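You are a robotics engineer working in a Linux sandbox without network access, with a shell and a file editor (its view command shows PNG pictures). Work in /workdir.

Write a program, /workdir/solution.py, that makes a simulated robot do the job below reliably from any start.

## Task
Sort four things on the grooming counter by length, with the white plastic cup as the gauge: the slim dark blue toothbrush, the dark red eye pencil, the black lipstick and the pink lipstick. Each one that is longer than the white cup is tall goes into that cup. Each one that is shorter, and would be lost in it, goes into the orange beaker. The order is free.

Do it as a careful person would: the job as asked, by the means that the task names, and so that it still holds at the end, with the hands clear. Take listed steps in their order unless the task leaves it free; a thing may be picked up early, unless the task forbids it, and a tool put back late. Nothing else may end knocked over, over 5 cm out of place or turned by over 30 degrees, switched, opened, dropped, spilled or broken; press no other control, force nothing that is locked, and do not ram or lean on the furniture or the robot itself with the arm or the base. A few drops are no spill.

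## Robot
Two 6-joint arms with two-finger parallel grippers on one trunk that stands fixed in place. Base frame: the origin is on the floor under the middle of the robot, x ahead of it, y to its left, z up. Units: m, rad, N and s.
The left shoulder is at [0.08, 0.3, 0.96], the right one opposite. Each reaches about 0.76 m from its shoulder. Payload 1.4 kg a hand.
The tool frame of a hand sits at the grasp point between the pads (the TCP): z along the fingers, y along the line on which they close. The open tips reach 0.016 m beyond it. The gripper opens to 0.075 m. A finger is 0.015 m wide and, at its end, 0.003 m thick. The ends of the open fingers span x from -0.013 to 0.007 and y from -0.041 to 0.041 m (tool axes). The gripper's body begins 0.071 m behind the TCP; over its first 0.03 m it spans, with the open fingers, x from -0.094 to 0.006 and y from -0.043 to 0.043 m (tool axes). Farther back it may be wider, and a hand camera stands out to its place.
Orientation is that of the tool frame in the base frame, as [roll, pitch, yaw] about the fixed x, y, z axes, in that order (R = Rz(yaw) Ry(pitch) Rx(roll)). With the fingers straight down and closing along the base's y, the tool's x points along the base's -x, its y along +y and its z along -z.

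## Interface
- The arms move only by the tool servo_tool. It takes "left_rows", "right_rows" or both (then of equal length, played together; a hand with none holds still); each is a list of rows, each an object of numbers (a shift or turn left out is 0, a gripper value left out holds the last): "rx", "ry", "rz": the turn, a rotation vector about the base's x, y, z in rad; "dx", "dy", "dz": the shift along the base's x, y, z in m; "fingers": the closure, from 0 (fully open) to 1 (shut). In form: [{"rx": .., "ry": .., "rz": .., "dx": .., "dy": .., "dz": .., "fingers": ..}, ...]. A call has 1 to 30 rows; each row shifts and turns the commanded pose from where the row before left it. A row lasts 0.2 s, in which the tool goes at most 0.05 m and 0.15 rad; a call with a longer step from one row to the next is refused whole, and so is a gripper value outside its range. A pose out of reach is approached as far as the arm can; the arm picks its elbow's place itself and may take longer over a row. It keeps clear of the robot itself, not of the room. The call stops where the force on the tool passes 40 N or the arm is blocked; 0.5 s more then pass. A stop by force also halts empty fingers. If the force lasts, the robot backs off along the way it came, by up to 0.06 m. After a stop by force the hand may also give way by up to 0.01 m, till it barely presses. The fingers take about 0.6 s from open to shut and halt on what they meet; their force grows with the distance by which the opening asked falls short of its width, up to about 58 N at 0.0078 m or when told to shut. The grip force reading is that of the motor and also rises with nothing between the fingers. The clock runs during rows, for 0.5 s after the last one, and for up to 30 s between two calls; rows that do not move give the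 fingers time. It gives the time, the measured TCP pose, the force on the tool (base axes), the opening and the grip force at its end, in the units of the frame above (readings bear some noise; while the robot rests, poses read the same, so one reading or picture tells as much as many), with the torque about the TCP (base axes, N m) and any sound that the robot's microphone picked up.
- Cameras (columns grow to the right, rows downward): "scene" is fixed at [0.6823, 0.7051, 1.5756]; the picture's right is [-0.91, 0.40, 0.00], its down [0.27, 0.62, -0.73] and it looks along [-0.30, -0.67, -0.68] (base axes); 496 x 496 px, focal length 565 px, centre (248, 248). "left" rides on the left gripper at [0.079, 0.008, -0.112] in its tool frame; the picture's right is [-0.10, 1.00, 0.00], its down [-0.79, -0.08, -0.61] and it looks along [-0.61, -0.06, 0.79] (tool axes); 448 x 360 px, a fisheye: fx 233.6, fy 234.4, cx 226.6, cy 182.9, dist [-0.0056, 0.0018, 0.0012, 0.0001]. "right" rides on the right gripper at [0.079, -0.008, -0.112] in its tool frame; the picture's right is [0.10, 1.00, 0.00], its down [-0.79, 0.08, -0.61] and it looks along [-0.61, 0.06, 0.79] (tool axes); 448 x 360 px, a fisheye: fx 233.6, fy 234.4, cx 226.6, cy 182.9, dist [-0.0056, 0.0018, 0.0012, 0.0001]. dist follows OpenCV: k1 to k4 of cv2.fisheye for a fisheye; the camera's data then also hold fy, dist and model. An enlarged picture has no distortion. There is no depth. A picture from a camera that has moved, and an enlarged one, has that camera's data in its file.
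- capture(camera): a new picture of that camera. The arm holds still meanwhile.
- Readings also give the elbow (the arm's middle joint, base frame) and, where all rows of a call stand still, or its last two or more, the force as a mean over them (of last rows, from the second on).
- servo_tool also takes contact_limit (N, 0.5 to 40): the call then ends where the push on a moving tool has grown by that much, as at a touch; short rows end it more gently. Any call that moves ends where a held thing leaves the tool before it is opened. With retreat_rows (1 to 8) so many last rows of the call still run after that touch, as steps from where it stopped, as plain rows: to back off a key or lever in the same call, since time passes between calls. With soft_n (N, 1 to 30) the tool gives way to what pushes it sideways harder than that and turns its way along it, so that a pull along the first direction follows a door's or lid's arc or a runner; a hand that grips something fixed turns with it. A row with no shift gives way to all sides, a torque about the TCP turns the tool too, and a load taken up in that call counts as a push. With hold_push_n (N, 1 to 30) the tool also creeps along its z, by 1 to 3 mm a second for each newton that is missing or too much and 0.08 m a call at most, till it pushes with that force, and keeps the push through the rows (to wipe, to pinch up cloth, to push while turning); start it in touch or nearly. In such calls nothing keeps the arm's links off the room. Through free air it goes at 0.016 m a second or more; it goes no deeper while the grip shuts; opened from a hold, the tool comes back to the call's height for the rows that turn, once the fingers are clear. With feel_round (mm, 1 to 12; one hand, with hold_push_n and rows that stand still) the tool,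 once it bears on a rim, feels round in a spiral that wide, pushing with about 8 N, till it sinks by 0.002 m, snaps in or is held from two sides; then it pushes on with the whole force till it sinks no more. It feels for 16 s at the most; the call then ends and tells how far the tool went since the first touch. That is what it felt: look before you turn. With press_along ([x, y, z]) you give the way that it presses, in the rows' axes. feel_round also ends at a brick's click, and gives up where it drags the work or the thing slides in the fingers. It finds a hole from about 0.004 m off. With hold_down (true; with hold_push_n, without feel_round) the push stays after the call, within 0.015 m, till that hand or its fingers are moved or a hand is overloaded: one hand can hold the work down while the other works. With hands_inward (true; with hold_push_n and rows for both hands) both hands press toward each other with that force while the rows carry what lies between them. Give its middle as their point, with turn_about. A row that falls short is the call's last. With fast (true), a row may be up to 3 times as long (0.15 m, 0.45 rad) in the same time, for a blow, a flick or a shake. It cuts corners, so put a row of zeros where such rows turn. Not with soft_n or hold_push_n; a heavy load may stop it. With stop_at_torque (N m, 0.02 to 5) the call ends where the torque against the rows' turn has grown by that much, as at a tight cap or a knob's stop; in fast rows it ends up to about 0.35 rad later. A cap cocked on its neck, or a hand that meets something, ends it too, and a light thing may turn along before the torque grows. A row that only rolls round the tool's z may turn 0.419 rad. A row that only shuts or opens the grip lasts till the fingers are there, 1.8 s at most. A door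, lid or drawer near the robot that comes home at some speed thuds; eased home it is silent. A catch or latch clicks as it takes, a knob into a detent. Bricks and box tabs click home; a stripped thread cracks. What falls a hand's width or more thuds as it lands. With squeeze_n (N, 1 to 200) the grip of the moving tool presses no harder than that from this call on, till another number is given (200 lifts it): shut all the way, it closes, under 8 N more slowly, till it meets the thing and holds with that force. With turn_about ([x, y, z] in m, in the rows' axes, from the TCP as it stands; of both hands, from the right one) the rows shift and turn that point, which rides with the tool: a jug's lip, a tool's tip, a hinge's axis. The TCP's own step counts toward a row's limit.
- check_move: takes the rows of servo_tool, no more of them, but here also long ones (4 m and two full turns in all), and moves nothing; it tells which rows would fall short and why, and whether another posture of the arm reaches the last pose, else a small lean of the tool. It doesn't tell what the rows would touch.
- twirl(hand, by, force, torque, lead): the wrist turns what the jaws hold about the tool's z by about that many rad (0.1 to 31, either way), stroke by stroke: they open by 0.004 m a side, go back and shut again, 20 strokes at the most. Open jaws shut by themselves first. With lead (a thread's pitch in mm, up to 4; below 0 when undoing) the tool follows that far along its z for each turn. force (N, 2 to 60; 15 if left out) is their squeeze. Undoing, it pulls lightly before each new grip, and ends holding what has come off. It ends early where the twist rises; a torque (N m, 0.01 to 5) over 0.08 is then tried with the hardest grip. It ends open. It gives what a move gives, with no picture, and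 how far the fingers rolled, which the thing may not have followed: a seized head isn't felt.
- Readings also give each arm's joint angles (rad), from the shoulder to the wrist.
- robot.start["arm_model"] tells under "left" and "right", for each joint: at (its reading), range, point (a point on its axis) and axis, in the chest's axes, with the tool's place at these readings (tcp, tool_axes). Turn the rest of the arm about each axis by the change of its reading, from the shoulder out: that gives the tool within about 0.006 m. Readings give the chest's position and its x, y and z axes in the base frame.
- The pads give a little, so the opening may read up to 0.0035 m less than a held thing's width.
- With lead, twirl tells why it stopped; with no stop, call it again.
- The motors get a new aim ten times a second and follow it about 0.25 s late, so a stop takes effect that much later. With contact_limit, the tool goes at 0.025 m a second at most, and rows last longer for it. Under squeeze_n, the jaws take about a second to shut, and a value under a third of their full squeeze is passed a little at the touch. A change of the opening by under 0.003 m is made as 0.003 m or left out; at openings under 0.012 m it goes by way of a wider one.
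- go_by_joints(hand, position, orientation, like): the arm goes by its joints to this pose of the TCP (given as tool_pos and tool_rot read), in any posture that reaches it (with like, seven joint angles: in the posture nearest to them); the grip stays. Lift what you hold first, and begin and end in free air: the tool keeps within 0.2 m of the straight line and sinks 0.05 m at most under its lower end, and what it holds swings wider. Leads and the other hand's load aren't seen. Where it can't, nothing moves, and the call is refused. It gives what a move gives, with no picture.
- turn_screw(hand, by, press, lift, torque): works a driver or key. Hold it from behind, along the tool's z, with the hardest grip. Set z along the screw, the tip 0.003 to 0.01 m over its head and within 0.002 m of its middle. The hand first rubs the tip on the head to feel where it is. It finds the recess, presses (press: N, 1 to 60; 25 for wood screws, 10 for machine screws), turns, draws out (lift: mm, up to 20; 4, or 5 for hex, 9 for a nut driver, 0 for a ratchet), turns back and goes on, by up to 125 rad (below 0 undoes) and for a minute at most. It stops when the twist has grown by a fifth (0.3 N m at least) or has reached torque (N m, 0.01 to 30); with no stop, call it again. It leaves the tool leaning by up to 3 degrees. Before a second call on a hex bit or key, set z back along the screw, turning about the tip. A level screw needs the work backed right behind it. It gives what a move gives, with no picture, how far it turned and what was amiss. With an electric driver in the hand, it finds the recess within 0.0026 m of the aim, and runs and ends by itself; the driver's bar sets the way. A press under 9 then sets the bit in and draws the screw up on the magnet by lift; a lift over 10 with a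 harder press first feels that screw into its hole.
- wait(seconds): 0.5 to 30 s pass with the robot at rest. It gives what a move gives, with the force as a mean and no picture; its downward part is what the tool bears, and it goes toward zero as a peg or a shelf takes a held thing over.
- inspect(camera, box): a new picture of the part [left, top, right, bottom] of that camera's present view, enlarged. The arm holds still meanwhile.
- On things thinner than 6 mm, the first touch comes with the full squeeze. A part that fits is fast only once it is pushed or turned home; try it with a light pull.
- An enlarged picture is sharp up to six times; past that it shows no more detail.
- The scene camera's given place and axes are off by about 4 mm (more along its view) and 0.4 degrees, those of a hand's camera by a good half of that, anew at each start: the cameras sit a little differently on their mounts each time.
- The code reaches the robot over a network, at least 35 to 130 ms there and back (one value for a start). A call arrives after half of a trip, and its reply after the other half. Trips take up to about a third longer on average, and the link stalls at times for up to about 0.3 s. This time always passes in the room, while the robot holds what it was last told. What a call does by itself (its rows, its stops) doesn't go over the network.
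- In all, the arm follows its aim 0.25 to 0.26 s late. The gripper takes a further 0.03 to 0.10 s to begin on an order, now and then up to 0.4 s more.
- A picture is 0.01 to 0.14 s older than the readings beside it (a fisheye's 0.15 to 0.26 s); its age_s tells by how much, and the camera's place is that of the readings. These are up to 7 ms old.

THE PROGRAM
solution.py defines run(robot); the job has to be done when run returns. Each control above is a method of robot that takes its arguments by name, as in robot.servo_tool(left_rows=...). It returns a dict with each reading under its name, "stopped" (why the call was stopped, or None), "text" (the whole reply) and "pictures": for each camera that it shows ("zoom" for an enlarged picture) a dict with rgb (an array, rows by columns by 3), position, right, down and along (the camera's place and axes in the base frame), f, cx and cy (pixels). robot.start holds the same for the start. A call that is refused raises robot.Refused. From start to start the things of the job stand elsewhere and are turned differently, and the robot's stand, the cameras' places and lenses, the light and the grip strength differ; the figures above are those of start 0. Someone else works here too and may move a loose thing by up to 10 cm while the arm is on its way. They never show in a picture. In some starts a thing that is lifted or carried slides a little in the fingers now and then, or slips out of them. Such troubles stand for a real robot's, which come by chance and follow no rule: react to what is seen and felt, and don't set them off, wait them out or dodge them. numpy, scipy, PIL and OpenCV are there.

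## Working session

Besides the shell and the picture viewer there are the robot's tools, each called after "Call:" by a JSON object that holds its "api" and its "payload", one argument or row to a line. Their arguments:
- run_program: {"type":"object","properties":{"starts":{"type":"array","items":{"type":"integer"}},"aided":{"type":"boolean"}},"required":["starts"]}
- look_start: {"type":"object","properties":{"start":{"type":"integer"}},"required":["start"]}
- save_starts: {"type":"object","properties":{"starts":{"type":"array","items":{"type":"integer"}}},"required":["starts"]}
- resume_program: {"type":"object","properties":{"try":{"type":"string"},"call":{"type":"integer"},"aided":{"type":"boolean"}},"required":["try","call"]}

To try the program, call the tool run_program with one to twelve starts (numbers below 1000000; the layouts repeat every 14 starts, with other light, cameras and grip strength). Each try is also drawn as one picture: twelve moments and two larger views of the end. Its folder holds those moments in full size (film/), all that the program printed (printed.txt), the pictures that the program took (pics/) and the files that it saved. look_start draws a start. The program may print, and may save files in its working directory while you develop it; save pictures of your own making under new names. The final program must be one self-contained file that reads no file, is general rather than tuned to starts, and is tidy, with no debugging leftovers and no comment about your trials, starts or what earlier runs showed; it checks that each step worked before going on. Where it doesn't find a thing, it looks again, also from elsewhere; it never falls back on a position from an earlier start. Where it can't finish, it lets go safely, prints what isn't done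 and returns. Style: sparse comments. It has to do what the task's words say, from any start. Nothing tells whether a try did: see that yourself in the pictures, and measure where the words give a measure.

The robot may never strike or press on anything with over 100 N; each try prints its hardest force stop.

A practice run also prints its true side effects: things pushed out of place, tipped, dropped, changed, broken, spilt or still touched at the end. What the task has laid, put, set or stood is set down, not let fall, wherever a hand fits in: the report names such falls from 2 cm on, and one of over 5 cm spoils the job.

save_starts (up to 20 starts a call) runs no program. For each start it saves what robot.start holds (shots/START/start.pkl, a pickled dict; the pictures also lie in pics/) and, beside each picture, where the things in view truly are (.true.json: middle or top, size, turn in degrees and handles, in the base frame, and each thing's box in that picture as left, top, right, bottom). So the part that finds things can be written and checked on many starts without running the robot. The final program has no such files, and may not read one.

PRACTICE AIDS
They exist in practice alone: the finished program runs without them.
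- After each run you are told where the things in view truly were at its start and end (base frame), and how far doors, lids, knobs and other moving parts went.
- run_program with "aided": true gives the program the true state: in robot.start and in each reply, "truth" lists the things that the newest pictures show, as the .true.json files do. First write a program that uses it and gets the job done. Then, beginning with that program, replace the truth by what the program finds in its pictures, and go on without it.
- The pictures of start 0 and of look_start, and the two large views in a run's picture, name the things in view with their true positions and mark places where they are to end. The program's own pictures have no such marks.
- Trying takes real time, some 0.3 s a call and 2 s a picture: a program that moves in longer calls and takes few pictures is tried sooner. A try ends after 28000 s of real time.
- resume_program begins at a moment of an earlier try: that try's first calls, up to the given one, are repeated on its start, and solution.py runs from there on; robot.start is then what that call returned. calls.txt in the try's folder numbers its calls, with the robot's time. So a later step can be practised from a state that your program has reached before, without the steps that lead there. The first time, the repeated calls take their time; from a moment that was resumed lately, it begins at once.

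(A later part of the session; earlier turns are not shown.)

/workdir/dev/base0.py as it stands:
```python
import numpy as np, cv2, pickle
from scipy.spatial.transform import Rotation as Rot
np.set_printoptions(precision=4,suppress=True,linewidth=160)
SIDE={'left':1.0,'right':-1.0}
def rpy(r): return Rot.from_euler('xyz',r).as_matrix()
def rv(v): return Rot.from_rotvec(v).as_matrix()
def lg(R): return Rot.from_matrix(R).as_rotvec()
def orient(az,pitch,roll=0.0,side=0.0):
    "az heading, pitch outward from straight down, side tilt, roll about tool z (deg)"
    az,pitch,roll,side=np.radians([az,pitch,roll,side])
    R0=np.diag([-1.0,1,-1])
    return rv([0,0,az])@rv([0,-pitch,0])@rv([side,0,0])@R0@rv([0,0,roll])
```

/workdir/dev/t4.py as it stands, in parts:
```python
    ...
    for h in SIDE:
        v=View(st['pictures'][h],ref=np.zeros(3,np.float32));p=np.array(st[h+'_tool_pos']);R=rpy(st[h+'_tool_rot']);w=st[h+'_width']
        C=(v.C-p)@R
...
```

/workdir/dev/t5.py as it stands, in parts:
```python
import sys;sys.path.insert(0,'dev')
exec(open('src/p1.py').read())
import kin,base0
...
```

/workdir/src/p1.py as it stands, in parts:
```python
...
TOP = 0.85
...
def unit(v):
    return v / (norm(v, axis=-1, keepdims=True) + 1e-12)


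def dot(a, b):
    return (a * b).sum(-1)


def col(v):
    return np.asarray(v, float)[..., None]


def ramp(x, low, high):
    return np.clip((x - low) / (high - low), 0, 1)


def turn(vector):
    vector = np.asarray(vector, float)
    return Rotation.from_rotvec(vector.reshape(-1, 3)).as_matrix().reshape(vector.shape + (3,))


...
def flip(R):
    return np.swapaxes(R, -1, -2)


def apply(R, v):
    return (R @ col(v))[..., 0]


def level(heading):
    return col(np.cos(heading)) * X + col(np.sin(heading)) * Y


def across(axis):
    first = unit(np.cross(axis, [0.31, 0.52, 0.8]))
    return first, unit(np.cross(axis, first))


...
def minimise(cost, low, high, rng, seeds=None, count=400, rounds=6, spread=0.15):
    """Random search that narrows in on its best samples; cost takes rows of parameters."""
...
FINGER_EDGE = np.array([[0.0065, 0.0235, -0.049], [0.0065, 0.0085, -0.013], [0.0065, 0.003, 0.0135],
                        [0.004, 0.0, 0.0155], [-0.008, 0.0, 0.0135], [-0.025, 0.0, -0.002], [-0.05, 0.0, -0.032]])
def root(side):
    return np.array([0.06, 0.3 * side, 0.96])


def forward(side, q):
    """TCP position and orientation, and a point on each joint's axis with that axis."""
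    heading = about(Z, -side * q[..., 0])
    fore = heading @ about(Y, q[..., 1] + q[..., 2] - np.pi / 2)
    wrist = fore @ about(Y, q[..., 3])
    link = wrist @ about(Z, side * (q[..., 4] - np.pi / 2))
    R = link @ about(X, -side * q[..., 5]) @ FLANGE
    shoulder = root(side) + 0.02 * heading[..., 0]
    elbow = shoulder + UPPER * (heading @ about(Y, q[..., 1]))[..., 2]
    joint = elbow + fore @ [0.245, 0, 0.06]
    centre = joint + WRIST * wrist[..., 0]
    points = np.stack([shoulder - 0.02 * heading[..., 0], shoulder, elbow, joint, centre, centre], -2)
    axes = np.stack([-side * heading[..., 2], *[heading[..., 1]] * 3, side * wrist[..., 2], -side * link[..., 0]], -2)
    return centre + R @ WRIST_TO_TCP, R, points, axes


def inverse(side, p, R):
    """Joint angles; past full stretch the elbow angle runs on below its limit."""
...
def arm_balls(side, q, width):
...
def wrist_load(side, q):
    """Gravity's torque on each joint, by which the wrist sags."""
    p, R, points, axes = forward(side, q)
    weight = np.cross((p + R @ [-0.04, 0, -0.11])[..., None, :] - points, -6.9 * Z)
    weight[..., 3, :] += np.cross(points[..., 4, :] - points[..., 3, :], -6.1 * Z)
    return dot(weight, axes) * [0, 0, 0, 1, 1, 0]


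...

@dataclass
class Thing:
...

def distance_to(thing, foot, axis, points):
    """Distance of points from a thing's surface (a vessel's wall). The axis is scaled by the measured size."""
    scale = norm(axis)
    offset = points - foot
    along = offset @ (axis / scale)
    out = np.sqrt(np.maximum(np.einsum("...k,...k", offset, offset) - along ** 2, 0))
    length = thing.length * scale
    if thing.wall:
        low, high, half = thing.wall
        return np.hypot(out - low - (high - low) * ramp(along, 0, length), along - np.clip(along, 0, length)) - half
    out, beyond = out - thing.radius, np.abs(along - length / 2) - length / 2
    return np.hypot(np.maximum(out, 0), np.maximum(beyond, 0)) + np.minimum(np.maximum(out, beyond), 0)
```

View /workdir/dev/v.png

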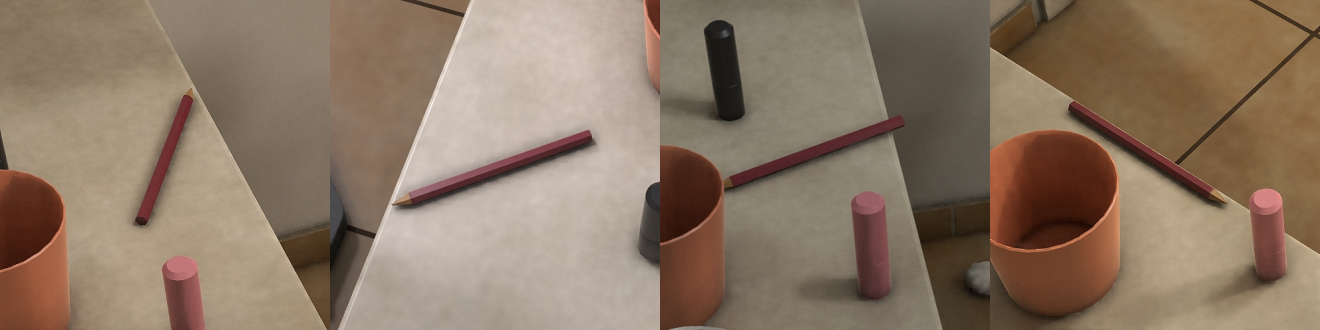

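```bash
cd /workdir; python3 - <<'E'
s=open('src/p1.py').read()
a=s.index('@dataclass');b=s.index('def distance_to')
s=s[:a]+'''@dataclass(eq=False)
class Thing:
    """A solid of revolution; a part is (colour, from, its radius, to, its radius) along the axis from the foot."""
    name: str
    length: float
    radius: float
    parts: list
    grip: tuple = ()
    wall: tuple = ()
    slot: slice = None
    foot: np.ndarray = None
    axis: np.ndarray = None
    known: bool = False
    seen: bool = False
    place: object = None

    @property
    def size(self):
        return self.length * norm(self.axis)

    @property
    def middle(self):
        return self.foot + self.axis * self.length / 2

    @property
    def slim(self):
        return self.length > 15 * self.radius


def make_things():
    return [
        Thing("white cup", 0.096, 0.0435, [("white", 0.094, 0.0433, 0.096, 0.0433), ("", 0.002, 0.0315, 0.086, 0.0385)],
              wall=(0.031, 0.040, 0.0035)),
        Thing("orange beaker", 0.08, 0.0445, [("orange", 0.001, 0.0335, 0.08, 0.0445)], wall=(0.0325, 0.043, 0.002)),
        Thing("pink lipstick", 0.072, 0.0102, [("pink", 0, 0.0098, 0.0705, 0.0102)], (0.056, 0.063)),
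        Thing("black lipstick", 0.072, 0.0102, [("black", 0, 0.0098, 0.0705, 0.0102)], (0.056, 0.063)),
        Thing("eye pencil", 0.125, 0.0037, [("red", 0, 0.0037, 0.114, 0.0037)], (0.095, 0.107)),
        Thing("toothbrush", 0.186, 0.005, [("blue", 0.003, 0.0046, 0.047, 0.0053), ("blue", 0.096, 0.0046, 0.154, 0.0024)],
              (0.1, 0.125)),
    ]


'''+s[b:]
s=s.replace('def distance_to(thing, foot, axis, points):\n    """Distance of points from a thing\'s surface (a vessel\'s wall). The axis is scaled by the measured size."""\n    scale = norm(axis)\n    offset = points - foot\n    along = offset @ (axis / scale)',
'def distance_to(thing, points):\n    """Distance of points from a thing\'s surface, or from a vessel\'s wall."""\n    offset = points - thing.foot\n    along = offset @ unit(thing.axis)').replace('length = thing.length * scale','length = thing.size')
open('src/p1.py','w').write(s)
E
cat > src/p2.py <<'E'


# ---------------------------------------------------------------- the filter and the arms

class Filter:
    def __init__(self, size=76):
        self.x, self.P, self.used = np.zeros(size), np.eye(size), 0

    def add(self, mean, sd):
        slot = slice(self.used, self.used + len(mean))
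        self.used = slot.stop
        self.reset(slot, mean, np.diag(sd))
        return slot

    def reset(self, slot, mean, spread):
        self.P[slot], self.P[:, slot] = 0, 0
        self.x[slot] = mean
        self.loosen(slot, spread)

    def loosen(self, slot, spread):
        """Adds uncertainty; each row of spread is one standard deviation in some direction."""
        self.P[slot, slot] += spread.T @ spread + 1e-10 * np.eye(spread.shape[1])


class Arm:
    """Its errors in the filter: joint zeros (6), base shift and turn (6), wrist sag (2), camera mount (3)."""
    MEAN = np.array([0, 4, 0, 18, 0, 0, 3.5, 0, 0, 0, -8, 0, 5, 7.5, 0, 0, 0]) / 1000
    SD = np.array([7, 10, 10, 30, 25, 50, 5, 3.5, 3, 6, 6, 2, 3.5, 4.5, 2.5, 2.5, 3]) / 1000
    BACKLASH = np.array([-2.6, -0.7, -0.2, -0.3, -1.1, -0.7]) / 1000
    FRICTION = np.array([3.3, 12, 8, 7, 4, 5]) / 1000

    def __init__(self, robot, name, side, belief):
        self.robot, self.name, self.side, self.belief = robot, name, side, belief
        self.slot = belief.add(self.MEAN, self.SD)
        self.errors = belief.x[self.slot]
        self.way = np.zeros(6)
        self.read(robot.start)

    def read(self, reply):
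        self.p = np.array(reply[self.name + "_tool_pos"])
        self.R = Rotation.from_euler("xyz", reply[self.name + "_tool_rot"]).as_matrix()
        self.q = inverse(self.side, self.p, self.R)
        self.width = reply[self.name + "_width"]

    def offsets(self, q, way):
        return self.errors[:6] + wrist_load(self.side, q) * np.r_[0, 0, 0, self.errors[12:14], 0] + self.BACKLASH * way

    def tool(self):
        """Where the tool truly is."""
        p, R = forward(self.side, self.q + self.offsets(self.q, self.way))[:2]
        lean = turn(self.errors[9:12])
        return root(self.side) + self.errors[6:9] + lean @ (p - root(self.side)), lean @ R

    def joints_for(self, p, R):
        """The joint readings at which the tool truly has this pose."""
        lean = turn(self.errors[9:12])
        q = inverse(self.side, root(self.side) + (p - root(self.side) - self.errors[6:9]) @ lean, lean.T @ R)
        return q - self.offsets(q, 0)

    def sensitivity(self, point):
        """How a point that rides on the tool shifts and turns with each error."""
        R, points, axes = forward(self.side, self.q)[1:]
        joints = np.hstack([np.cross(axes, point - points), axes])
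        base = np.block([[np.eye(3), np.zeros((3, 3))], [np.cross(np.eye(3), point - root(self.side)), np.eye(3)]])
        sag = (joints * col(wrist_load(self.side, self.q)))[3:5]
        return np.vstack([joints, base, sag, np.hstack([R.T, np.zeros((3, 3))])]).T

    def balls(self):
        return arm_balls(self.side, inverse(self.side, *self.tool()), self.width)


# ---------------------------------------------------------------- pictures

def sample(image, pixels):
    flat = pixels.reshape(-1, 2).astype(np.float32)
    grid = np.resize(flat, (len(flat) // 1000 + 1, 1000, 2))
    values = cv2.remap(image, grid, None, cv2.INTER_LINEAR, borderMode=cv2.BORDER_REPLICATE)
    return values.reshape(-1, *image.shape[2:])[:len(flat)].reshape(pixels.shape[:-1] + image.shape[2:])


def outline(part, foot, axis, eye, sides, ends):
    """Points on a part's outline as seen from eye, their outward normals, places along the axis and radii."""
    _, s0, r0, s1, r1 = part
    foot, axis = foot[..., None, :], axis[..., None, :]
    a, slope = unit(axis), (r1 - r0) / (s1 - s0)
    ray = foot + s0 * axis - eye
    height = dot(ray, a)
    away = ray - col(height) * a
    limb = np.arccos(np.clip((slope * height - r0) / (norm(away, axis=-1) + 1e-9), -1, 1))
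    steps, arc = (np.arange(sides) + 0.5) / sides, (2 * np.arange(ends) + 1) / ends - 1
    far, near = limb * arc, np.pi + (np.pi - limb) * arc
    angle = np.concatenate([limb + 0 * steps, -limb + 0 * steps, np.where(height > 0, far, near),
                            np.where(height + s1 - s0 < 0, far, near)], -1)
    share = np.r_[steps, steps, np.zeros(ends), np.ones(ends)]
    s, r = s0 + (s1 - s0) * share, r0 + (r1 - r0) * share
    radial = col(np.cos(angle)) * unit(away) + col(np.sin(angle)) * np.cross(a, unit(away))
    points = foot + col(s) * axis + col(r) * radial
    on_side = col(np.arange(len(s)) < 2 * sides)
    normals = unit(np.cross(np.where(on_side, a + slope * radial, np.cross(a, radial)), points - eye))
    return points, normals * col(np.sign(dot(normals, radial))), s, r


class View:
    """A picture, its colours relative to the counter's, and its camera's pose as the filter has it."""

    def __init__(self, picture, world, arm=None):
        self.world, self.arm = world, arm
        u, _, vt = np.linalg.svd(np.c_[picture["right"], picture["down"], picture["along"]])
        self.given = np.array(picture["position"], float), u @ vt
        self.focal = np.array([picture["f"], picture.get("fy", picture["f"])])
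        self.centre = np.array([picture["cx"], picture["cy"]]) - 0.5
        self.fisheye = picture["dist"] if picture.get("model") == "fisheye" else None
        light = np.log(cv2.GaussianBlur(picture["rgb"].astype(np.float32), (0, 0), 0.7) + 8)
        self.tones = np.dstack([light[..., 0] - light[..., 1], light[..., 2] - light[..., 1], light.mean(2)])
        self.shape = np.array(light.shape[1::-1])
        self.locate()
        if arm not in world.counter_tone:
            pixels = self.project(np.stack(np.mgrid[0.48:0.72:0.006, -0.45:0.45:0.006, TOP:TOP + 1], -1).reshape(-1, 3))
            tones = sample(self.tones, pixels[self.within(pixels)])
            world.counter_tone[arm] = np.median(tones[tones[:, 2] > np.percentile(tones[:, 2], 90) - 0.6], 0)
        self.tones -= world.counter_tone[arm]
        red, blue, light = cv2.split(self.tones)
        rose = ramp(red, 0.18, 0.32) * ramp(blue + 0.15 * red, 0, 0.08)
        tint = cv2.GaussianBlur(blue - red, (0, 0), 1.2)
        self.colours = {
            "pink": rose * ramp(red, 0.62, 0.52),
            "red": rose * ramp(light, -0.25, -0.5),
            "orange": ramp(red, 0.2, 0.36) * ramp(-blue - 0.1 * red, 0, 0.06) * ramp(blue + 0.68 * red, 0, 0.06),
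            "blue": ramp(blue - red, 0.25, 0.6) * ramp(blue, 0.15, 0.3),
            "black": ramp(light, -0.6, -1.0) * ramp(np.hypot(red, blue), 0.3, 0.2),
            "white": ramp(tint, 0.04, 0.12) * ramp(tint, 0.36, 0.26),
            "bare": ramp(np.hypot(red, blue), 0.13, 0.08) * ramp(light, -1.1, -0.8),
        }

    def locate(self):
        """Sets the camera's pose, and how it shifts and turns with each value in the filter."""
        x, (eye, axes) = self.world.belief.x, self.given
        self.slopes = np.zeros((6, len(x)))
        if self.arm:
            p, R = self.arm.tool()
            self.eye = p + R @ ((eye - self.arm.p) @ self.arm.R + self.arm.errors[14:])
            self.axes = R @ self.arm.R.T @ axes
            self.slopes[:, self.arm.slot] = self.arm.sensitivity(self.eye)
        else:
            self.eye, self.axes = eye + x[:3], turn(x[3:6]) @ axes
            self.slopes[:, :6] = np.eye(6)

    def project(self, points):
        d = (points - self.eye) @ self.axes
        if self.fisheye is None:
            return d[..., :2] / np.maximum(d[..., 2:], 1e-2) * self.focal + self.centre
        r = np.hypot(d[..., 0], d[..., 1]) + 1e-12
        angle = np.arctan2(r, d[..., 2])
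        bent = angle * np.polyval(np.r_[self.fisheye[::-1], 1], angle * angle)
        return d[..., :2] * col(bent / r) * self.focal + self.centre

    def within(self, pixels):
        inside = np.all((pixels > 3) & (pixels < self.shape - 4), -1)
        return inside if self.fisheye is None else inside & (norm(pixels - self.centre, axis=-1) < 240)

    def pixel(self, points):
        """How much of the room one pixel spans at these points."""
        return norm(points - self.eye, axis=-1) / self.focal[0]

    def shade(self):
        """Paints how far off the robot and each known thing stand at every pixel, to tell what they hide."""
        def depths(centres, radii, bias):
            image = np.full(self.shape[::-1], 9, np.float32)
            far = norm(centres - self.eye, axis=1)
            pixels, sizes = self.project(centres), radii / self.pixel(centres) + 1.5
            for k in np.argsort(-far):
                if far[k] > 1.3 * radii[k] and np.abs(pixels[k]).max() < 3000:
                    cv2.circle(image, pixels[k].round().astype(int), round(sizes[k]), float(far[k] - bias), -1)
            return image

        self.depth = {}
        for arm in self.world.arms:
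            centres, radii = arm.balls()
            own = norm(centres - self.eye, axis=1) < 0.07
            self.depth[arm] = depths(centres[~own], radii[~own] + (0.001 if arm is self.arm else 0.004), 0.015)
        for thing in self.world.things:
            if thing.known:
                self.depth[thing] = depths(*thing_balls(thing), -0.004)

    def visible(self, points, pixels, itself=None):
        depth = np.min([image for owner, image in self.depth.items() if owner is not itself], 0)
        spot = np.clip(pixels.round().astype(int), 0, self.shape - 1)
        return self.within(pixels) & (norm(points - self.eye, axis=-1) < depth[spot[..., 1], spot[..., 0]])

    def support(self, thing, foot, axis, slack):
        """For poses of a thing: how much of its outline shows its colour, and how much of it is in sight."""
        found = sight = 0
        parts = [part for part in thing.parts if part[0]]
        for part in parts:
            flat = part[3] - part[1] < part[2]
            points, normals, _, r = outline(part, foot, axis, self.eye, *((1, 7) if flat else (5, 3 if thing.wall else 1)))
            pixel = self.pixel(points)
            gap = 2.5 * pixel + slack
            inner = points - normals * col(np.minimum(gap, 0.85 * r))
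            pixels = self.project(np.stack([inner, points + normals * col(gap)]))
            inside, outside = sample(self.colours[part[0]], pixels)
            weight = self.visible(inner, pixels[0], thing) * ramp(r / pixel, 0.3, 2) / (len(r) * len(parts))
            outside = outside * self.visible(inner, pixels[1], thing)
            found, sight = found + dot(weight, inside * (1 - outside)), sight + weight.sum(-1)
        return found, sight

    def edges(self, colour, points, normals, reach):
        """Looks for the edge across each outline point: how far out it lies (px), its weight, and px per metre."""
        pixels = self.project(points)
        steps = (self.project(points[:, None] + 1e-4 * np.eye(3)) - pixels[:, None]) / 1e-4
        tangent = np.einsum("nk,nkj->nj", np.cross(normals, unit(points - self.eye)), steps)
        outward = unit(tangent[:, ::-1] * [1, -1])
        outward *= col(np.sign(dot(outward, np.einsum("nk,nkj->nj", normals, steps))))
        t = np.arange(-int(3 * reach) - 4, int(3 * reach) + 4.1, 0.5)
        line = pixels[:, None] + outward[:, None] * col(t)
        tones = sample(self.tones, line) * np.float32([1.5, 1.5, 1])
        strength = norm(tones[:, 6:-2] - tones[:, 2:-6], axis=2)
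        if colour in ("", "white"):
            strength *= 0.6
        else:
            match = sample(self.colours[colour], line)
            strength *= np.clip(match[:, :-8] - 0.8 * match[:, 8:], 0, 1)
        t = t[4:-4]
        votes = strength ** 3 * np.exp(-0.5 * (t / reach) ** 2)
        total = votes.sum(1) + 1e-12
        offset = votes @ t / total
        scatter = dot(votes, (t - col(offset)) ** 2) / total
        weight = total / (total + 0.01) / (0.5 + scatter) / (1 + (offset / reach) ** 2)
        return offset, weight * self.within(pixels), np.einsum("nkj,nj->nk", steps, outward)

    def measure(self, thing, narrowing):
        """Rows for the filter from a thing's outline: slopes, offsets and weights."""
        for part in thing.parts:
            flat = part[3] - part[1] < part[2]
            points, normals, s, r = outline(part, thing.foot, thing.axis, self.eye,
                                            *((1, 14) if flat else (10, 8 if thing.wall else 3)))
            clear = self.visible(points, self.project(points + normals * col(2 * self.pixel(points))), thing)
            if not part[0]:
                clear &= s < part[3] - 0.005
            reach = np.clip(narrowing * 0.004 / self.pixel(thing.middle), 1.2, 7)
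            offset, weight, gain = self.edges(part[0], points, normals, reach)
            slopes = -np.c_[gain, np.cross(points - self.eye, gain)] @ self.slopes
            slopes[:, thing.slot] += np.c_[gain, gain * col(s)]
            blur = 1 + (0.0006 / self.pixel(points)) ** 2
            yield slopes, offset, 0.3 * weight * clear * ramp(r / self.pixel(points), 0.3, 2) / blur

    def measure_fingers(self, narrowing):
        """Rows for the filter from the fingers' outline, which tell where the camera sits on the hand."""
        p, R = self.arm.tool()
        for side in (1, -1):
            corners = p + ((FINGER_EDGE + self.arm.width / 2 * Y) * [1, side, 1]) @ R.T
            shares = col([0.2, 0.5, 0.8])[:, None]
            points = (corners[:-1] + shares * np.diff(corners, axis=0)).reshape(-1, 3)
            normals = side * unit(np.cross(np.tile(np.diff(corners, axis=0), (3, 1)), self.eye - points))
            offset, weight, gain = self.edges("black", points, normals, max(1.2, 6 * narrowing))
            slopes = np.zeros((len(points), len(self.world.belief.x)))
            slopes[:, self.arm.slot][:, 14:] = -gain @ R
            yield slopes, offset, 0.3 * weight


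def thing_balls(thing):
    if not thing.wall:
        steps = np.linspace(thing.radius, thing.length - thing.radius, 24)
        return thing.foot + col(steps) * thing.axis, np.full(24, thing.radius)
    heights = np.linspace(0.006, thing.length - 0.006, 9)
    radii = np.interp(heights, [0, thing.length], thing.wall[:2]) - 0.003
    centres = thing.foot + col(heights) * thing.axis + col(radii) * level(np.linspace(0, 2 * np.pi, 28))[:, None]
    return centres.reshape(-1, 3), np.full(9 * 28, 0.006)
E
cat > src/p3.py <<'E'


# ---------------------------------------------------------------- the model of the counter

class World:
    """A thing's place is None on the counter, else the arm that holds it or the vessel that it is in."""
    CELL, CORNER, CELLS = 0.01, np.array([0.3, -0.75]), (70, 150)

    def __init__(self, robot):
        self.robot, self.rng = robot, np.random.default_rng(0)
        self.belief = Filter()
        self.belief.add(np.zeros(6), [0.004] * 3 + [0.006] * 3)
        self.arms = [Arm(robot, "left", 1.0, self.belief), Arm(robot, "right", -1.0, self.belief)]
        self.things = make_things()
        self.cup, self.beaker, *self.items = self.things
        for thing in self.things:
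            thing.slot = self.belief.add(np.r_[0, 0, 0, Z], [0.01] * 5 + [0.06])
            thing.foot, thing.axis = np.split(self.belief.x[thing.slot], 2)
        self.counter_tone, self.in_hand, self.surveys = {}, None, []
        self.edge = np.array([0.0, 0.0])
        self.clutter = np.zeros(self.CELLS)

    def put(self, thing, foot, axis, place=None):
        """Starts a thing's estimate afresh, as loose as its place leaves it; its size is kept."""
        along, slot = unit(thing.axis), thing.slot
        size_sd = np.sqrt(along @ self.belief.P[slot, slot][3:, 3:] @ along)
        a = unit(axis)
        spread = [np.r_[0, 0, 0, size_sd * a]]
        if place is not None:
            pivot = (place.tool()[0] - foot) @ a if isinstance(place, Arm) else thing.length / 2
            spread += [np.r_[0.004 * e, 0, 0, 0] for e in (X, Y, Z)] + [0.1 * np.r_[-pivot * e, e] for e in across(a)]
        else:
            spread += [np.r_[sd * e, 0, 0, 0] for sd, e in zip((0.008, 0.008, 0.0004), (X, Y, Z))]
            spread += [0.1 * np.r_[-np.cross(Z, a) * thing.length / 2, np.cross(Z, a)]]
        self.belief.reset(slot, np.r_[foot, axis], np.array(spread))
        thing.known, thing.place = True, place

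    def score(self, views, thing, foot, axis, slack=0.002):
        found, sight = np.sum([view.support(thing, foot, axis, slack) for view in views], 0)
        return found / (sight + 0.2)

    def poses(self, thing, place, upright, params):
        """Foot and axis for rows of search parameters."""
        scale = norm(thing.axis)
        if isinstance(place, Arm):
            p, R = place.tool()
            axis = (col(np.sin(params[:, 2])) * X + col(np.cos(params[:, 2])) * Z) @ R.T
            return p - col(params[:, 0]) * axis + col(params[:, 1]) * np.cross(axis, R[:, 1]), axis * scale
        if place is not None:
            foot = place.foot + col(params[:, 0]) * level(params[:, 1]) + 0.008 * Z
            return foot, unit(Z + params[:, 2:] @ [X, Y]) * scale
        spot = params[:, :2] @ [X, Y] + TOP * Z
        if upright:
            return spot, Z * scale + 0 * spot
        axis = level(params[:, 2]) * scale
        return spot + thing.radius * Z - axis * thing.length / 2, axis

    def search_counter(self, views, thing, upright, around, radius):
        low = np.maximum(around[:2] - radius, [0.38, -0.7])
        high = np.minimum(around[:2] + radius, [0.9, 0.7])
        colour, s0, _, s1, _ = thing.parts[0]
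        z = TOP + ((s0 + s1) / 2 if upright else thing.radius)
        grid = np.stack(np.mgrid[low[0]:high[0]:0.003, low[1]:high[1]:0.003, z:z + 0.5], -1).reshape(-1, 3)
        hits = np.full(len(grid), 1e-6)
        for view in views:
            pixels = view.project(grid)
            hits += sample(view.colours[colour], pixels) * view.visible(grid, pixels, thing)
        count = 2500 if upright else 6000
        heading = self.rng.uniform(-np.pi, np.pi, count)
        spots = grid[self.rng.choice(len(grid), count, p=hits ** 3 / (hits ** 3).sum())]
        if not upright:
            spots = spots + col(thing.length / 2 - self.rng.uniform(s0, s1, count)) * level(heading)
        seeds = np.c_[spots[:, :2], heading]
        return self.refine(views, thing, None, upright, seeds, seeds.min(0) - 0.02, seeds.max(0) + 0.02, [0.008, 0.008, 0.1])

    def refine(self, views, thing, place, upright, seeds, low, high, steps):
        def cost(params):
            foot, axis = self.poses(thing, place, upright, params)
            value = -self.score(views, thing, foot, axis)
            if isinstance(place, Thing):
                stick = foot[:, None] + axis[:, None] * col(np.linspace(0.03, 1, 8) * thing.length)
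                value += 30 * np.maximum(0.7 * thing.radius - distance_to(place, stick).min(1), 0)
            return value

        params, value = minimise(cost, low, high, self.rng, seeds, 250, 5, np.array(steps) / np.subtract(high, low))
        foot, axis = self.poses(thing, place, upright, params[None])
        return -value, foot[0], axis[0], place

    def search_vessel(self, views, thing, vessel):
        low, high = [0, -4, -1.5, -1.5], [vessel.wall[0] - thing.radius, 4, 1.5, 1.5]
        seeds = self.rng.uniform(low, high, (4000, 4)) * np.c_[np.ones((4000, 2)), np.tile(self.rng.random((4000, 1)), 2)]
        return self.refine(views, thing, vessel, False, seeds, low, high, [0.005, 0.3, 0.1, 0.1])

    def search_hand(self, views, thing):
        p, R = thing.place.tool()
        axis = unit(thing.axis) @ R
        angle = np.arctan2(axis[0], axis[2])
        now = np.array([(p - thing.foot) @ R @ axis, (thing.foot - p) @ R @ np.cross(axis, Y), angle])
        span = np.array([0.04, 0.012, 0.9])
        seeds = now + span * self.rng.uniform(-1, 1, (2000, 3)) * self.rng.random((2000, 1))
        return self.refine(views, thing, thing.place, False, seeds, now - span, now + span, [0.004, 0.002, 0.06])

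    def search(self, views, thing, wide):
        if isinstance(thing.place, Arm):
            return self.search_hand(views, thing)
        found = []
        if thing.place is None or wide:
            around, radius = (thing.middle, 0.14) if thing.known and not wide else (np.zeros(3), 2.0)
            stances = [True] if thing.wall else [False] if thing.slim else [True, False]
            found += [self.search_counter(views, thing, upright, around, radius) for upright in stances]
        if not thing.wall:
            vessels = [v for v in (self.cup, self.beaker) if v.known and (wide and thing.known or v is thing.place)]
            found += [self.search_vessel(views, thing, vessel) for vessel in vessels]
        return max(found, key=lambda result: result[0])

    def recheck(self, views, things, wide):
        """Confirms each thing where it is thought to be, else seeks it."""
        for view in views:
            view.shade()
        for thing in things:
            now = self.score(views, thing, thing.foot, thing.axis) if thing.known else 0.0
            if now < 0.55 or isinstance(thing.place, Arm):
                value, foot, axis, place = self.search(views, thing, thing is wide)
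                near = thing.known and norm(foot + axis * thing.length / 2 - thing.middle) < 0.02
                if value > (0.3 if near or place is not None else 0.45) and value > now + 0.08:
                    for content in self.items:
                        if content.place is thing:
                            content.foot += foot - thing.foot
                    self.put(thing, foot, axis, place)
                    now = value
                    for view in views:
                        view.shade()
            thing.seen = now > 0.3

    def align(self, view, things):
        """Finds the hand camera's pose roughly; gives the change of the filter's values that it takes."""
        P = self.belief.P
        spread = np.linalg.cholesky(view.slopes @ P @ view.slopes.T + 1e-12 * np.eye(6))
        view.shade()

        def cost(params):
            shift, R = params @ spread.T[:, :3], flip(turn(params @ spread.T[:, 3:]))
            return 0.008 * dot(params, params) - sum(
                view.support(t, view.eye + apply(R, t.foot - view.eye - shift), R @ t.axis, 0.004)[0] for t in things)

        seeds = np.vstack([np.zeros(6), self.rng.normal(0, 1.2, (1500, 6))])
        params = minimise(cost, [-4] * 6, [4] * 6, self.rng, seeds, 200, 4, 0.06)[0]
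        return P @ view.slopes.T @ np.linalg.solve(spread.T, params)

    def fit(self, views, start):
        """The filter's update from all outlines; start is the part of the present values that is only a guess."""
        belief = self.belief
        prior, information = belief.x - start, np.linalg.inv(belief.P)
        pairs = []
        for view in views:
            for thing in self.things:
                found, sight = view.support(thing, thing.foot, thing.axis, 0.004) if thing.seen else (0, 0)
                if found > 0.3 * sight + 0.03:
                    pairs.append((view, thing))
        for narrowing in (1, 0.8, 0.6, 0.4, 0.3, 0.2, 0.2):
            rows = [row for view, thing in pairs for row in view.measure(thing, narrowing)]
            rows += [row for view in views if view.arm and view.arm.width > 0.06 for row in view.measure_fingers(narrowing)]
            H = information + sum(slopes.T @ (slopes * col(weight)) for slopes, _, weight in rows)
            pull = information @ (prior - belief.x) + sum(slopes.T @ (offset * weight) for slopes, offset, weight in rows)
            belief.x += np.linalg.solve(H, pull)
            for view in views:
                view.locate()
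        belief.P = np.linalg.inv(H)

    def update(self, views, target=None, wide=False):
        """Takes in new pictures: first the fixed camera's, whose pose is the surest, then the hands'."""
        things = [t for t in self.things if not isinstance(t.place, Thing) or t is target]
        for thing in self.things:
            thing.seen = False
            if isinstance(thing.place, Arm):
                p, R = thing.place.tool()
                self.put(thing, p + R @ self.in_hand[0], R @ self.in_hand[1], thing.place)
            self.belief.loosen(thing.slot, 0.0003 * np.eye(6)[:2])
        wide = target if wide else None
        fixed = [view for view in views if not view.arm]
        guess = np.zeros_like(self.belief.x)
        if fixed:
            self.recheck(fixed, things, wide)
            self.fit(fixed, guess)
        for view in views:
            if view.arm:
                view.locate()
                guess[view.arm.slot] = self.align(view, [t for t in things if t.known])[view.arm.slot]
        self.belief.x += guess
        for view in views:
            view.locate()
        self.recheck(views, things, wide)
        self.fit(views, guess)
        for thing in self.items:
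            if isinstance(thing.place, Arm):
                self.hold(thing, thing.place)

    def hold(self, thing, arm):
        p, R = arm.tool()
        thing.place, self.in_hand = arm, ((thing.foot - p) @ R, thing.axis @ R)
E
cat > dev/vt.py <<'E'
import sys,pickle,time;sys.path.insert(0,'dev')
import glob
exec(''.join(open(f).read() for f in sorted(glob.glob('src/p[123].py'))))
np.set_printoptions(precision=1,suppress=True,linewidth=200)
import vis0
KEY=dict(zip(['cup','beaker','pink','black','pencil','brush'],range(6)))
class R0: pass
def draw(v,w,rgb,z=1.5):
    im=cv2.resize(rgb[:,:,::-1],None,fx=z,fy=z,interpolation=cv2.INTER_CUBIC)
    for t in w.things:
        if not t.known: continue
        for part in t.parts:
            P=outline(part,t.foot,t.axis,v.eye,8,8 if t.wall else 3)[0];U=v.project(P)
            for p,ok in zip(U,v.visible(P,U,t)):
                if abs(p).max()<2000: cv2.circle(im,tuple(int(round(x)) for x in (p+.5)*z-.5),1,((0,255,0) if t.seen else (0,0,255)) if ok else (255,200,0),-1)
    if v.arm:
        p,R=v.arm.tool()
        for side in (1,-1):
            c=p+((FINGER_EDGE+v.arm.width/2*Y)*[1,side,1])@R.T
            cv2.polylines(im,[np.round((v.project(c)+.5)*z-.5).astype(np.int32)],False,(0,255,255),1)
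    return im
def errs(w,T):
    o=[]
    for k,i in KEY.items():
        t=w.things[i];b,a=T[k]
        o.append(f"{k[:3]} {'' if t.seen else '?'}{(t.middle-b-a*t.length/2)[:2]*1e3}{'' if not t.slim else np.round(np.degrees(np.arccos(np.clip(unit(t.axis)@a,-1,1))))}/{norm(t.axis):.2f}" if t.known else k+' LOST')
    return ' '.join(o)
if __name__=='__main__':
  ims=[]
  for s in map(int,sys.argv[1:]):
    log=pickle.load(open(f'runs/004_start{s}/log.pkl','rb'));r=R0();r.start=log[0][1];w=World(r);T=vis0.things(r.start['truth'])
    for a in w.arms: a.read(log[1][2][a.name])
    pics=[list(l[1]['pictures'].values())[0] for l in log[1:4]]
    t0=time.process_time();V=[View(p,w,a) for p,a in zip(pics,[None]+w.arms)];w.update(V)
    print(s,'%.1fs'%(time.process_time()-t0),errs(w,T));print('   ',np.array([w.score(V,t,t.foot,t.axis) for t in w.things])*100,w.belief.x[:6]*1e3,[a.errors[14:]*1e3 for a in w.arms])
    ims.append(np.hstack([cv2.copyMakeBorder(i:=draw(v,w,p['rgb'],1),0,496-i.shape[0],0,0,0) for v,p in zip(V,pics)]))
  cv2.imwrite('dev/v.png',np.vstack(ims[:2]))
E
python3 dev/vt.py 0 2 1 7 8 9 11 12 | sed 's/array//g'
```

```text
0 3.5s cup [ 2.5098 -2.6654]/1.03 bea [ 0.3557 -4.2251]/1.03 pin [-0.5402 -3.7726]/0.99 bla [-0.1459 -6.6964]/0.98 pen [ -3.8718 -10.2118]0.0/1.03 bru [35.0037 20.3226]180.0/1.03
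    [62.5701 92.8383 93.4873 85.4339 91.1356 63.6058] [ 0.8171  2.3804  0.2413 -1.0158 -0.5539 -0.0279] [([-0.8401,  0.4279,  2.4043]), ([-0.1868,  1.0501,  0.1564])]
2 2.9s cup [ 96.151  373.3673]/1.01 bea [3.1841 1.2361]/1.01 pin [2.3649 1.7616]/0.98 bla [3.341  1.4152]/0.97 pen [ 0.0999 -1.5219]0.0/1.01 bru [-2.6747  4.299 ]1.0/1.03
    [31.2322 89.123  92.1819 92.3781 81.1983 72.0817] [-0.193  -1.6879  3.6842  0.8136  0.4616  0.2945] [([0.6397, 3.2364, 2.5195]), ([ 0.0645, -0.5642, -1.424 ])]
1 3.1s cup [-163.2405  564.7653]/1.07 bea [-9.4271 -1.6352]/0.99 pin [-10.5282  -2.0751]/0.98 bla [-9.5134 -2.5892]/0.99 pen [-9.3467 -9.9658]179.0/1.01 bru [-14.3089  -3.6617]0.0/1.02
    [33.9913 87.8214 93.4894 82.8823 64.8524 66.5051] [ 0.9569 -0.4148  2.32    1.796  -1.6905 -0.6385] [([-2.8163, -3.3283,  6.7073]), ([ 0.8754, -0.2401,  0.5001])]
7 3.1s cup [6.7995 2.6131]/1.01 bea [7.0349 4.0157]/1.02 pin [5.1412 2.9232]/0.99 bla [8.0064 3.3287]/0.98 pen [5.7914 8.1414]0.0/0.99 bru [2.2301 6.7146]0.0/1.03
    [62.8839 91.4301 93.6857 85.4675 92.4194 80.2535] [ 1.4408  2.2951  3.0958 -1.8342  0.1607  0.3519] [([ 0.1289, -0.1358,  3.6457]), ([-2.7759,  1.5079,  1.9276])]
8 3.3s cup [ 5.7861 -9.0647]/1.02 bea [  3.5961 -10.4689]/1.01 pin [  2.1678 -10.4838]/0.97 bla [  2.8051 -12.6098]/0.98 pen [  5.8439 -11.1012]0.0/1.02 bru [-1.4324 -8.3108]0.0/1.04
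    [54.055  90.8906 93.75   89.7836 92.4094 65.1758] [-0.0639  0.6291 -0.0745  1.5042 -1.1281 -0.2765] [([0.7531, 1.4   , 1.1857]), ([0.8155, 4.2869, 1.2061])]
9 2.8s cup ?[-150.3674  156.7856]/1.00 bea [ -2.5026 -12.8783]/1.01 pin [ -2.556  -11.6528]/0.99 bla [ -2.6416 -12.7894]/0.98 pen [ -2.9613 -12.0139]0.0/0.98 bru [ -5.0011 -13.7078]0.0/1.03
    [16.0135 91.8513 93.1603 88.4593 87.1354 72.5226] [ 0.1776  1.1572 -0.1467  0.5278 -2.7407 -3.7758] [([-1.6315,  1.6613,  3.6456]), ([-0.1781,  0.2968,  0.4178])]
11 2.7s cup [2.074  0.4203]/1.00 bea [ 1.0481 -1.4811]/0.99 pin [-0.3216 -1.5427]/0.98 bla [ 0.041  -2.2674]/0.98 pencil LOST bru [-5.606   1.5682]0.0/1.03
    [54.8947 88.6736 91.5164 84.9756  0.     58.2717] [ 1.0243  0.2641  1.7809  1.5489 -1.5544 -1.105 ] [([-0.208 ,  1.1307,  1.9525]), ([ 4.0667, -1.1236, -1.0674])]
12 2.5s cup [-9.6503  2.7809]/1.00 bea [-13.8847   3.8083]/1.01 pin [-13.1863   3.7509]/0.99 bla [ 179.1284 -466.8641]/1.00 pen [-13.6716  25.8594]180.0/1.00 bru [-14.2172   5.213 ]0.0/1.02
    [65.7609 91.8167 93.3102 62.9622 70.2648 74.5957] [-0.1787  1.1938  0.774  -2.9035 -3.3006  0.1292] [([ 1.5762,  0.1312, -0.4743]), ([0.6031, 0.4097, 1.8386])]
```

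```bash
cd /workdir; cat > dev/t9.py <<'E'
import sys;sys.argv=sys.argv[:1]
exec(open('dev/vt.py').read().split("if __name__")[0])
rows=[]
for s in (1,9,11,12):
    log=pickle.load(open(f'runs/004_start{s}/log.pkl','rb'));r=R0();r.start=log[0][1];w=World(r)
    p=log[1][1]['pictures']['scene'];v=View(p,w)
    k=lambda a:cv2.resize(a,(370,370),interpolation=cv2.INTER_AREA)
    rows.append(np.vstack([k(p['rgb'][:,:,::-1]),k((np.dstack([v.colours['white'],v.colours['black']*.6,v.colours['red']])*255).astype(np.uint8))]))
cv2.imwrite('dev/v.png',np.hstack(rows))
E
python3 dev/t9.py
```

```text
(no output)
```

View /workdir/dev/v.png

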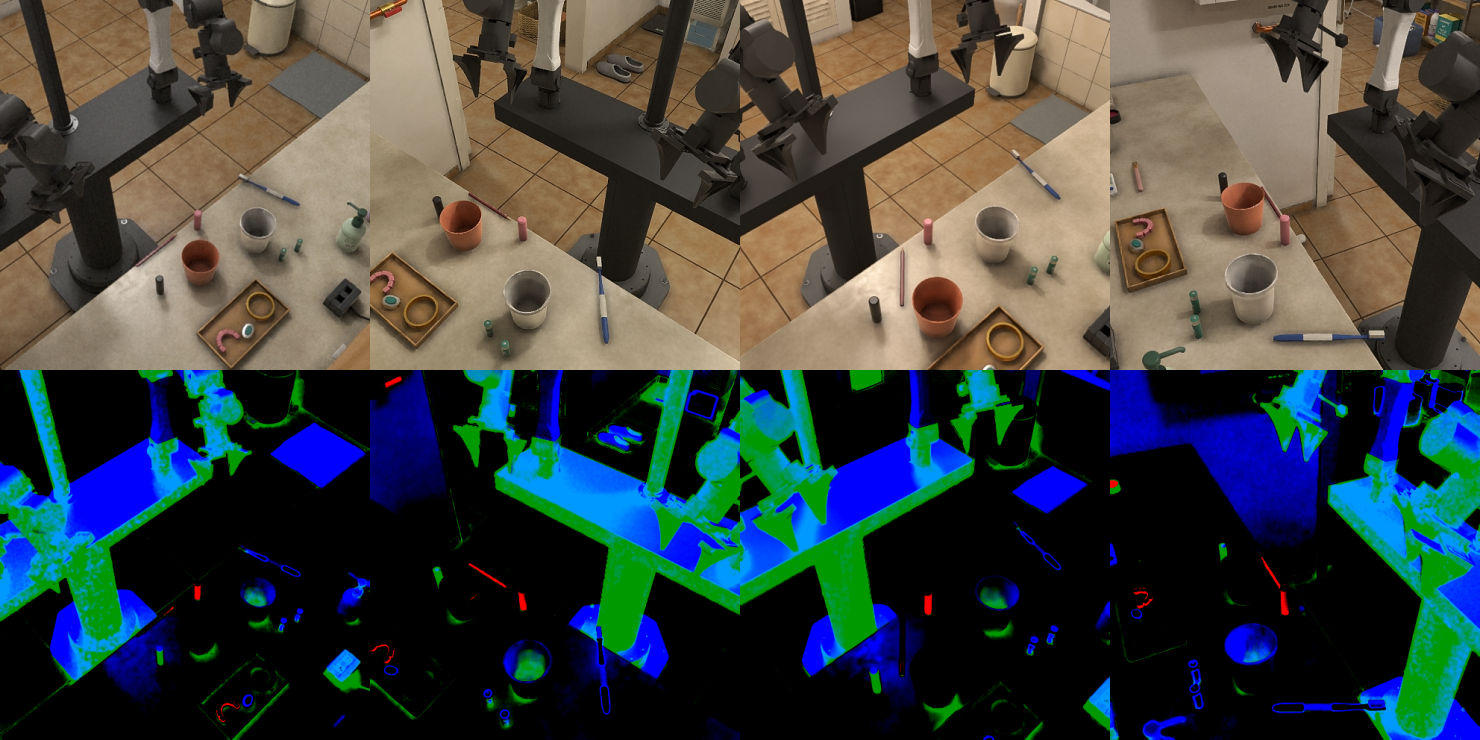

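```bash
cd /workdir; cat > dev/t9.py <<'E'
import sys;sys.argv=sys.argv[:1]
exec(open('dev/vt.py').read().split("if __name__")[0])
rows=[]
for s in (1,11,12):
    log=pickle.load(open(f'runs/004_start{s}/log.pkl','rb'));r=R0();r.start=log[0][1];w=World(r);T=vis0.things(r.start['truth'])
    for a in w.arms: a.read(log[1][2][a.name])
    pics=[list(l[1]['pictures'].values())[0] for l in log[1:4]];V=[View(p,w,a) for p,a in zip(pics,[None]+w.arms)]
    b,a=T['pencil'];row=[]
    for v,p in zip(V,pics):
        u=tuple(map(float,v.project(b+a*.06)));cr=lambda im:cv2.resize(cv2.getRectSubPix(im,(110,110),u),(240,240),interpolation=cv2.INTER_CUBIC)
        row+=[cr(p['rgb'][:,:,::-1].copy()),cr(np.clip(np.dstack([v.colours['red']*255,(v.tones[...,0]+v.tones[...,1])*600,v.tones[...,0]*600]),0,255).astype(np.uint8))]
    rows.append(np.hstack(row))
cv2.imwrite('dev/v.png',np.vstack(rows))
E
python3 dev/t9.py
```

```text
(no output)
```

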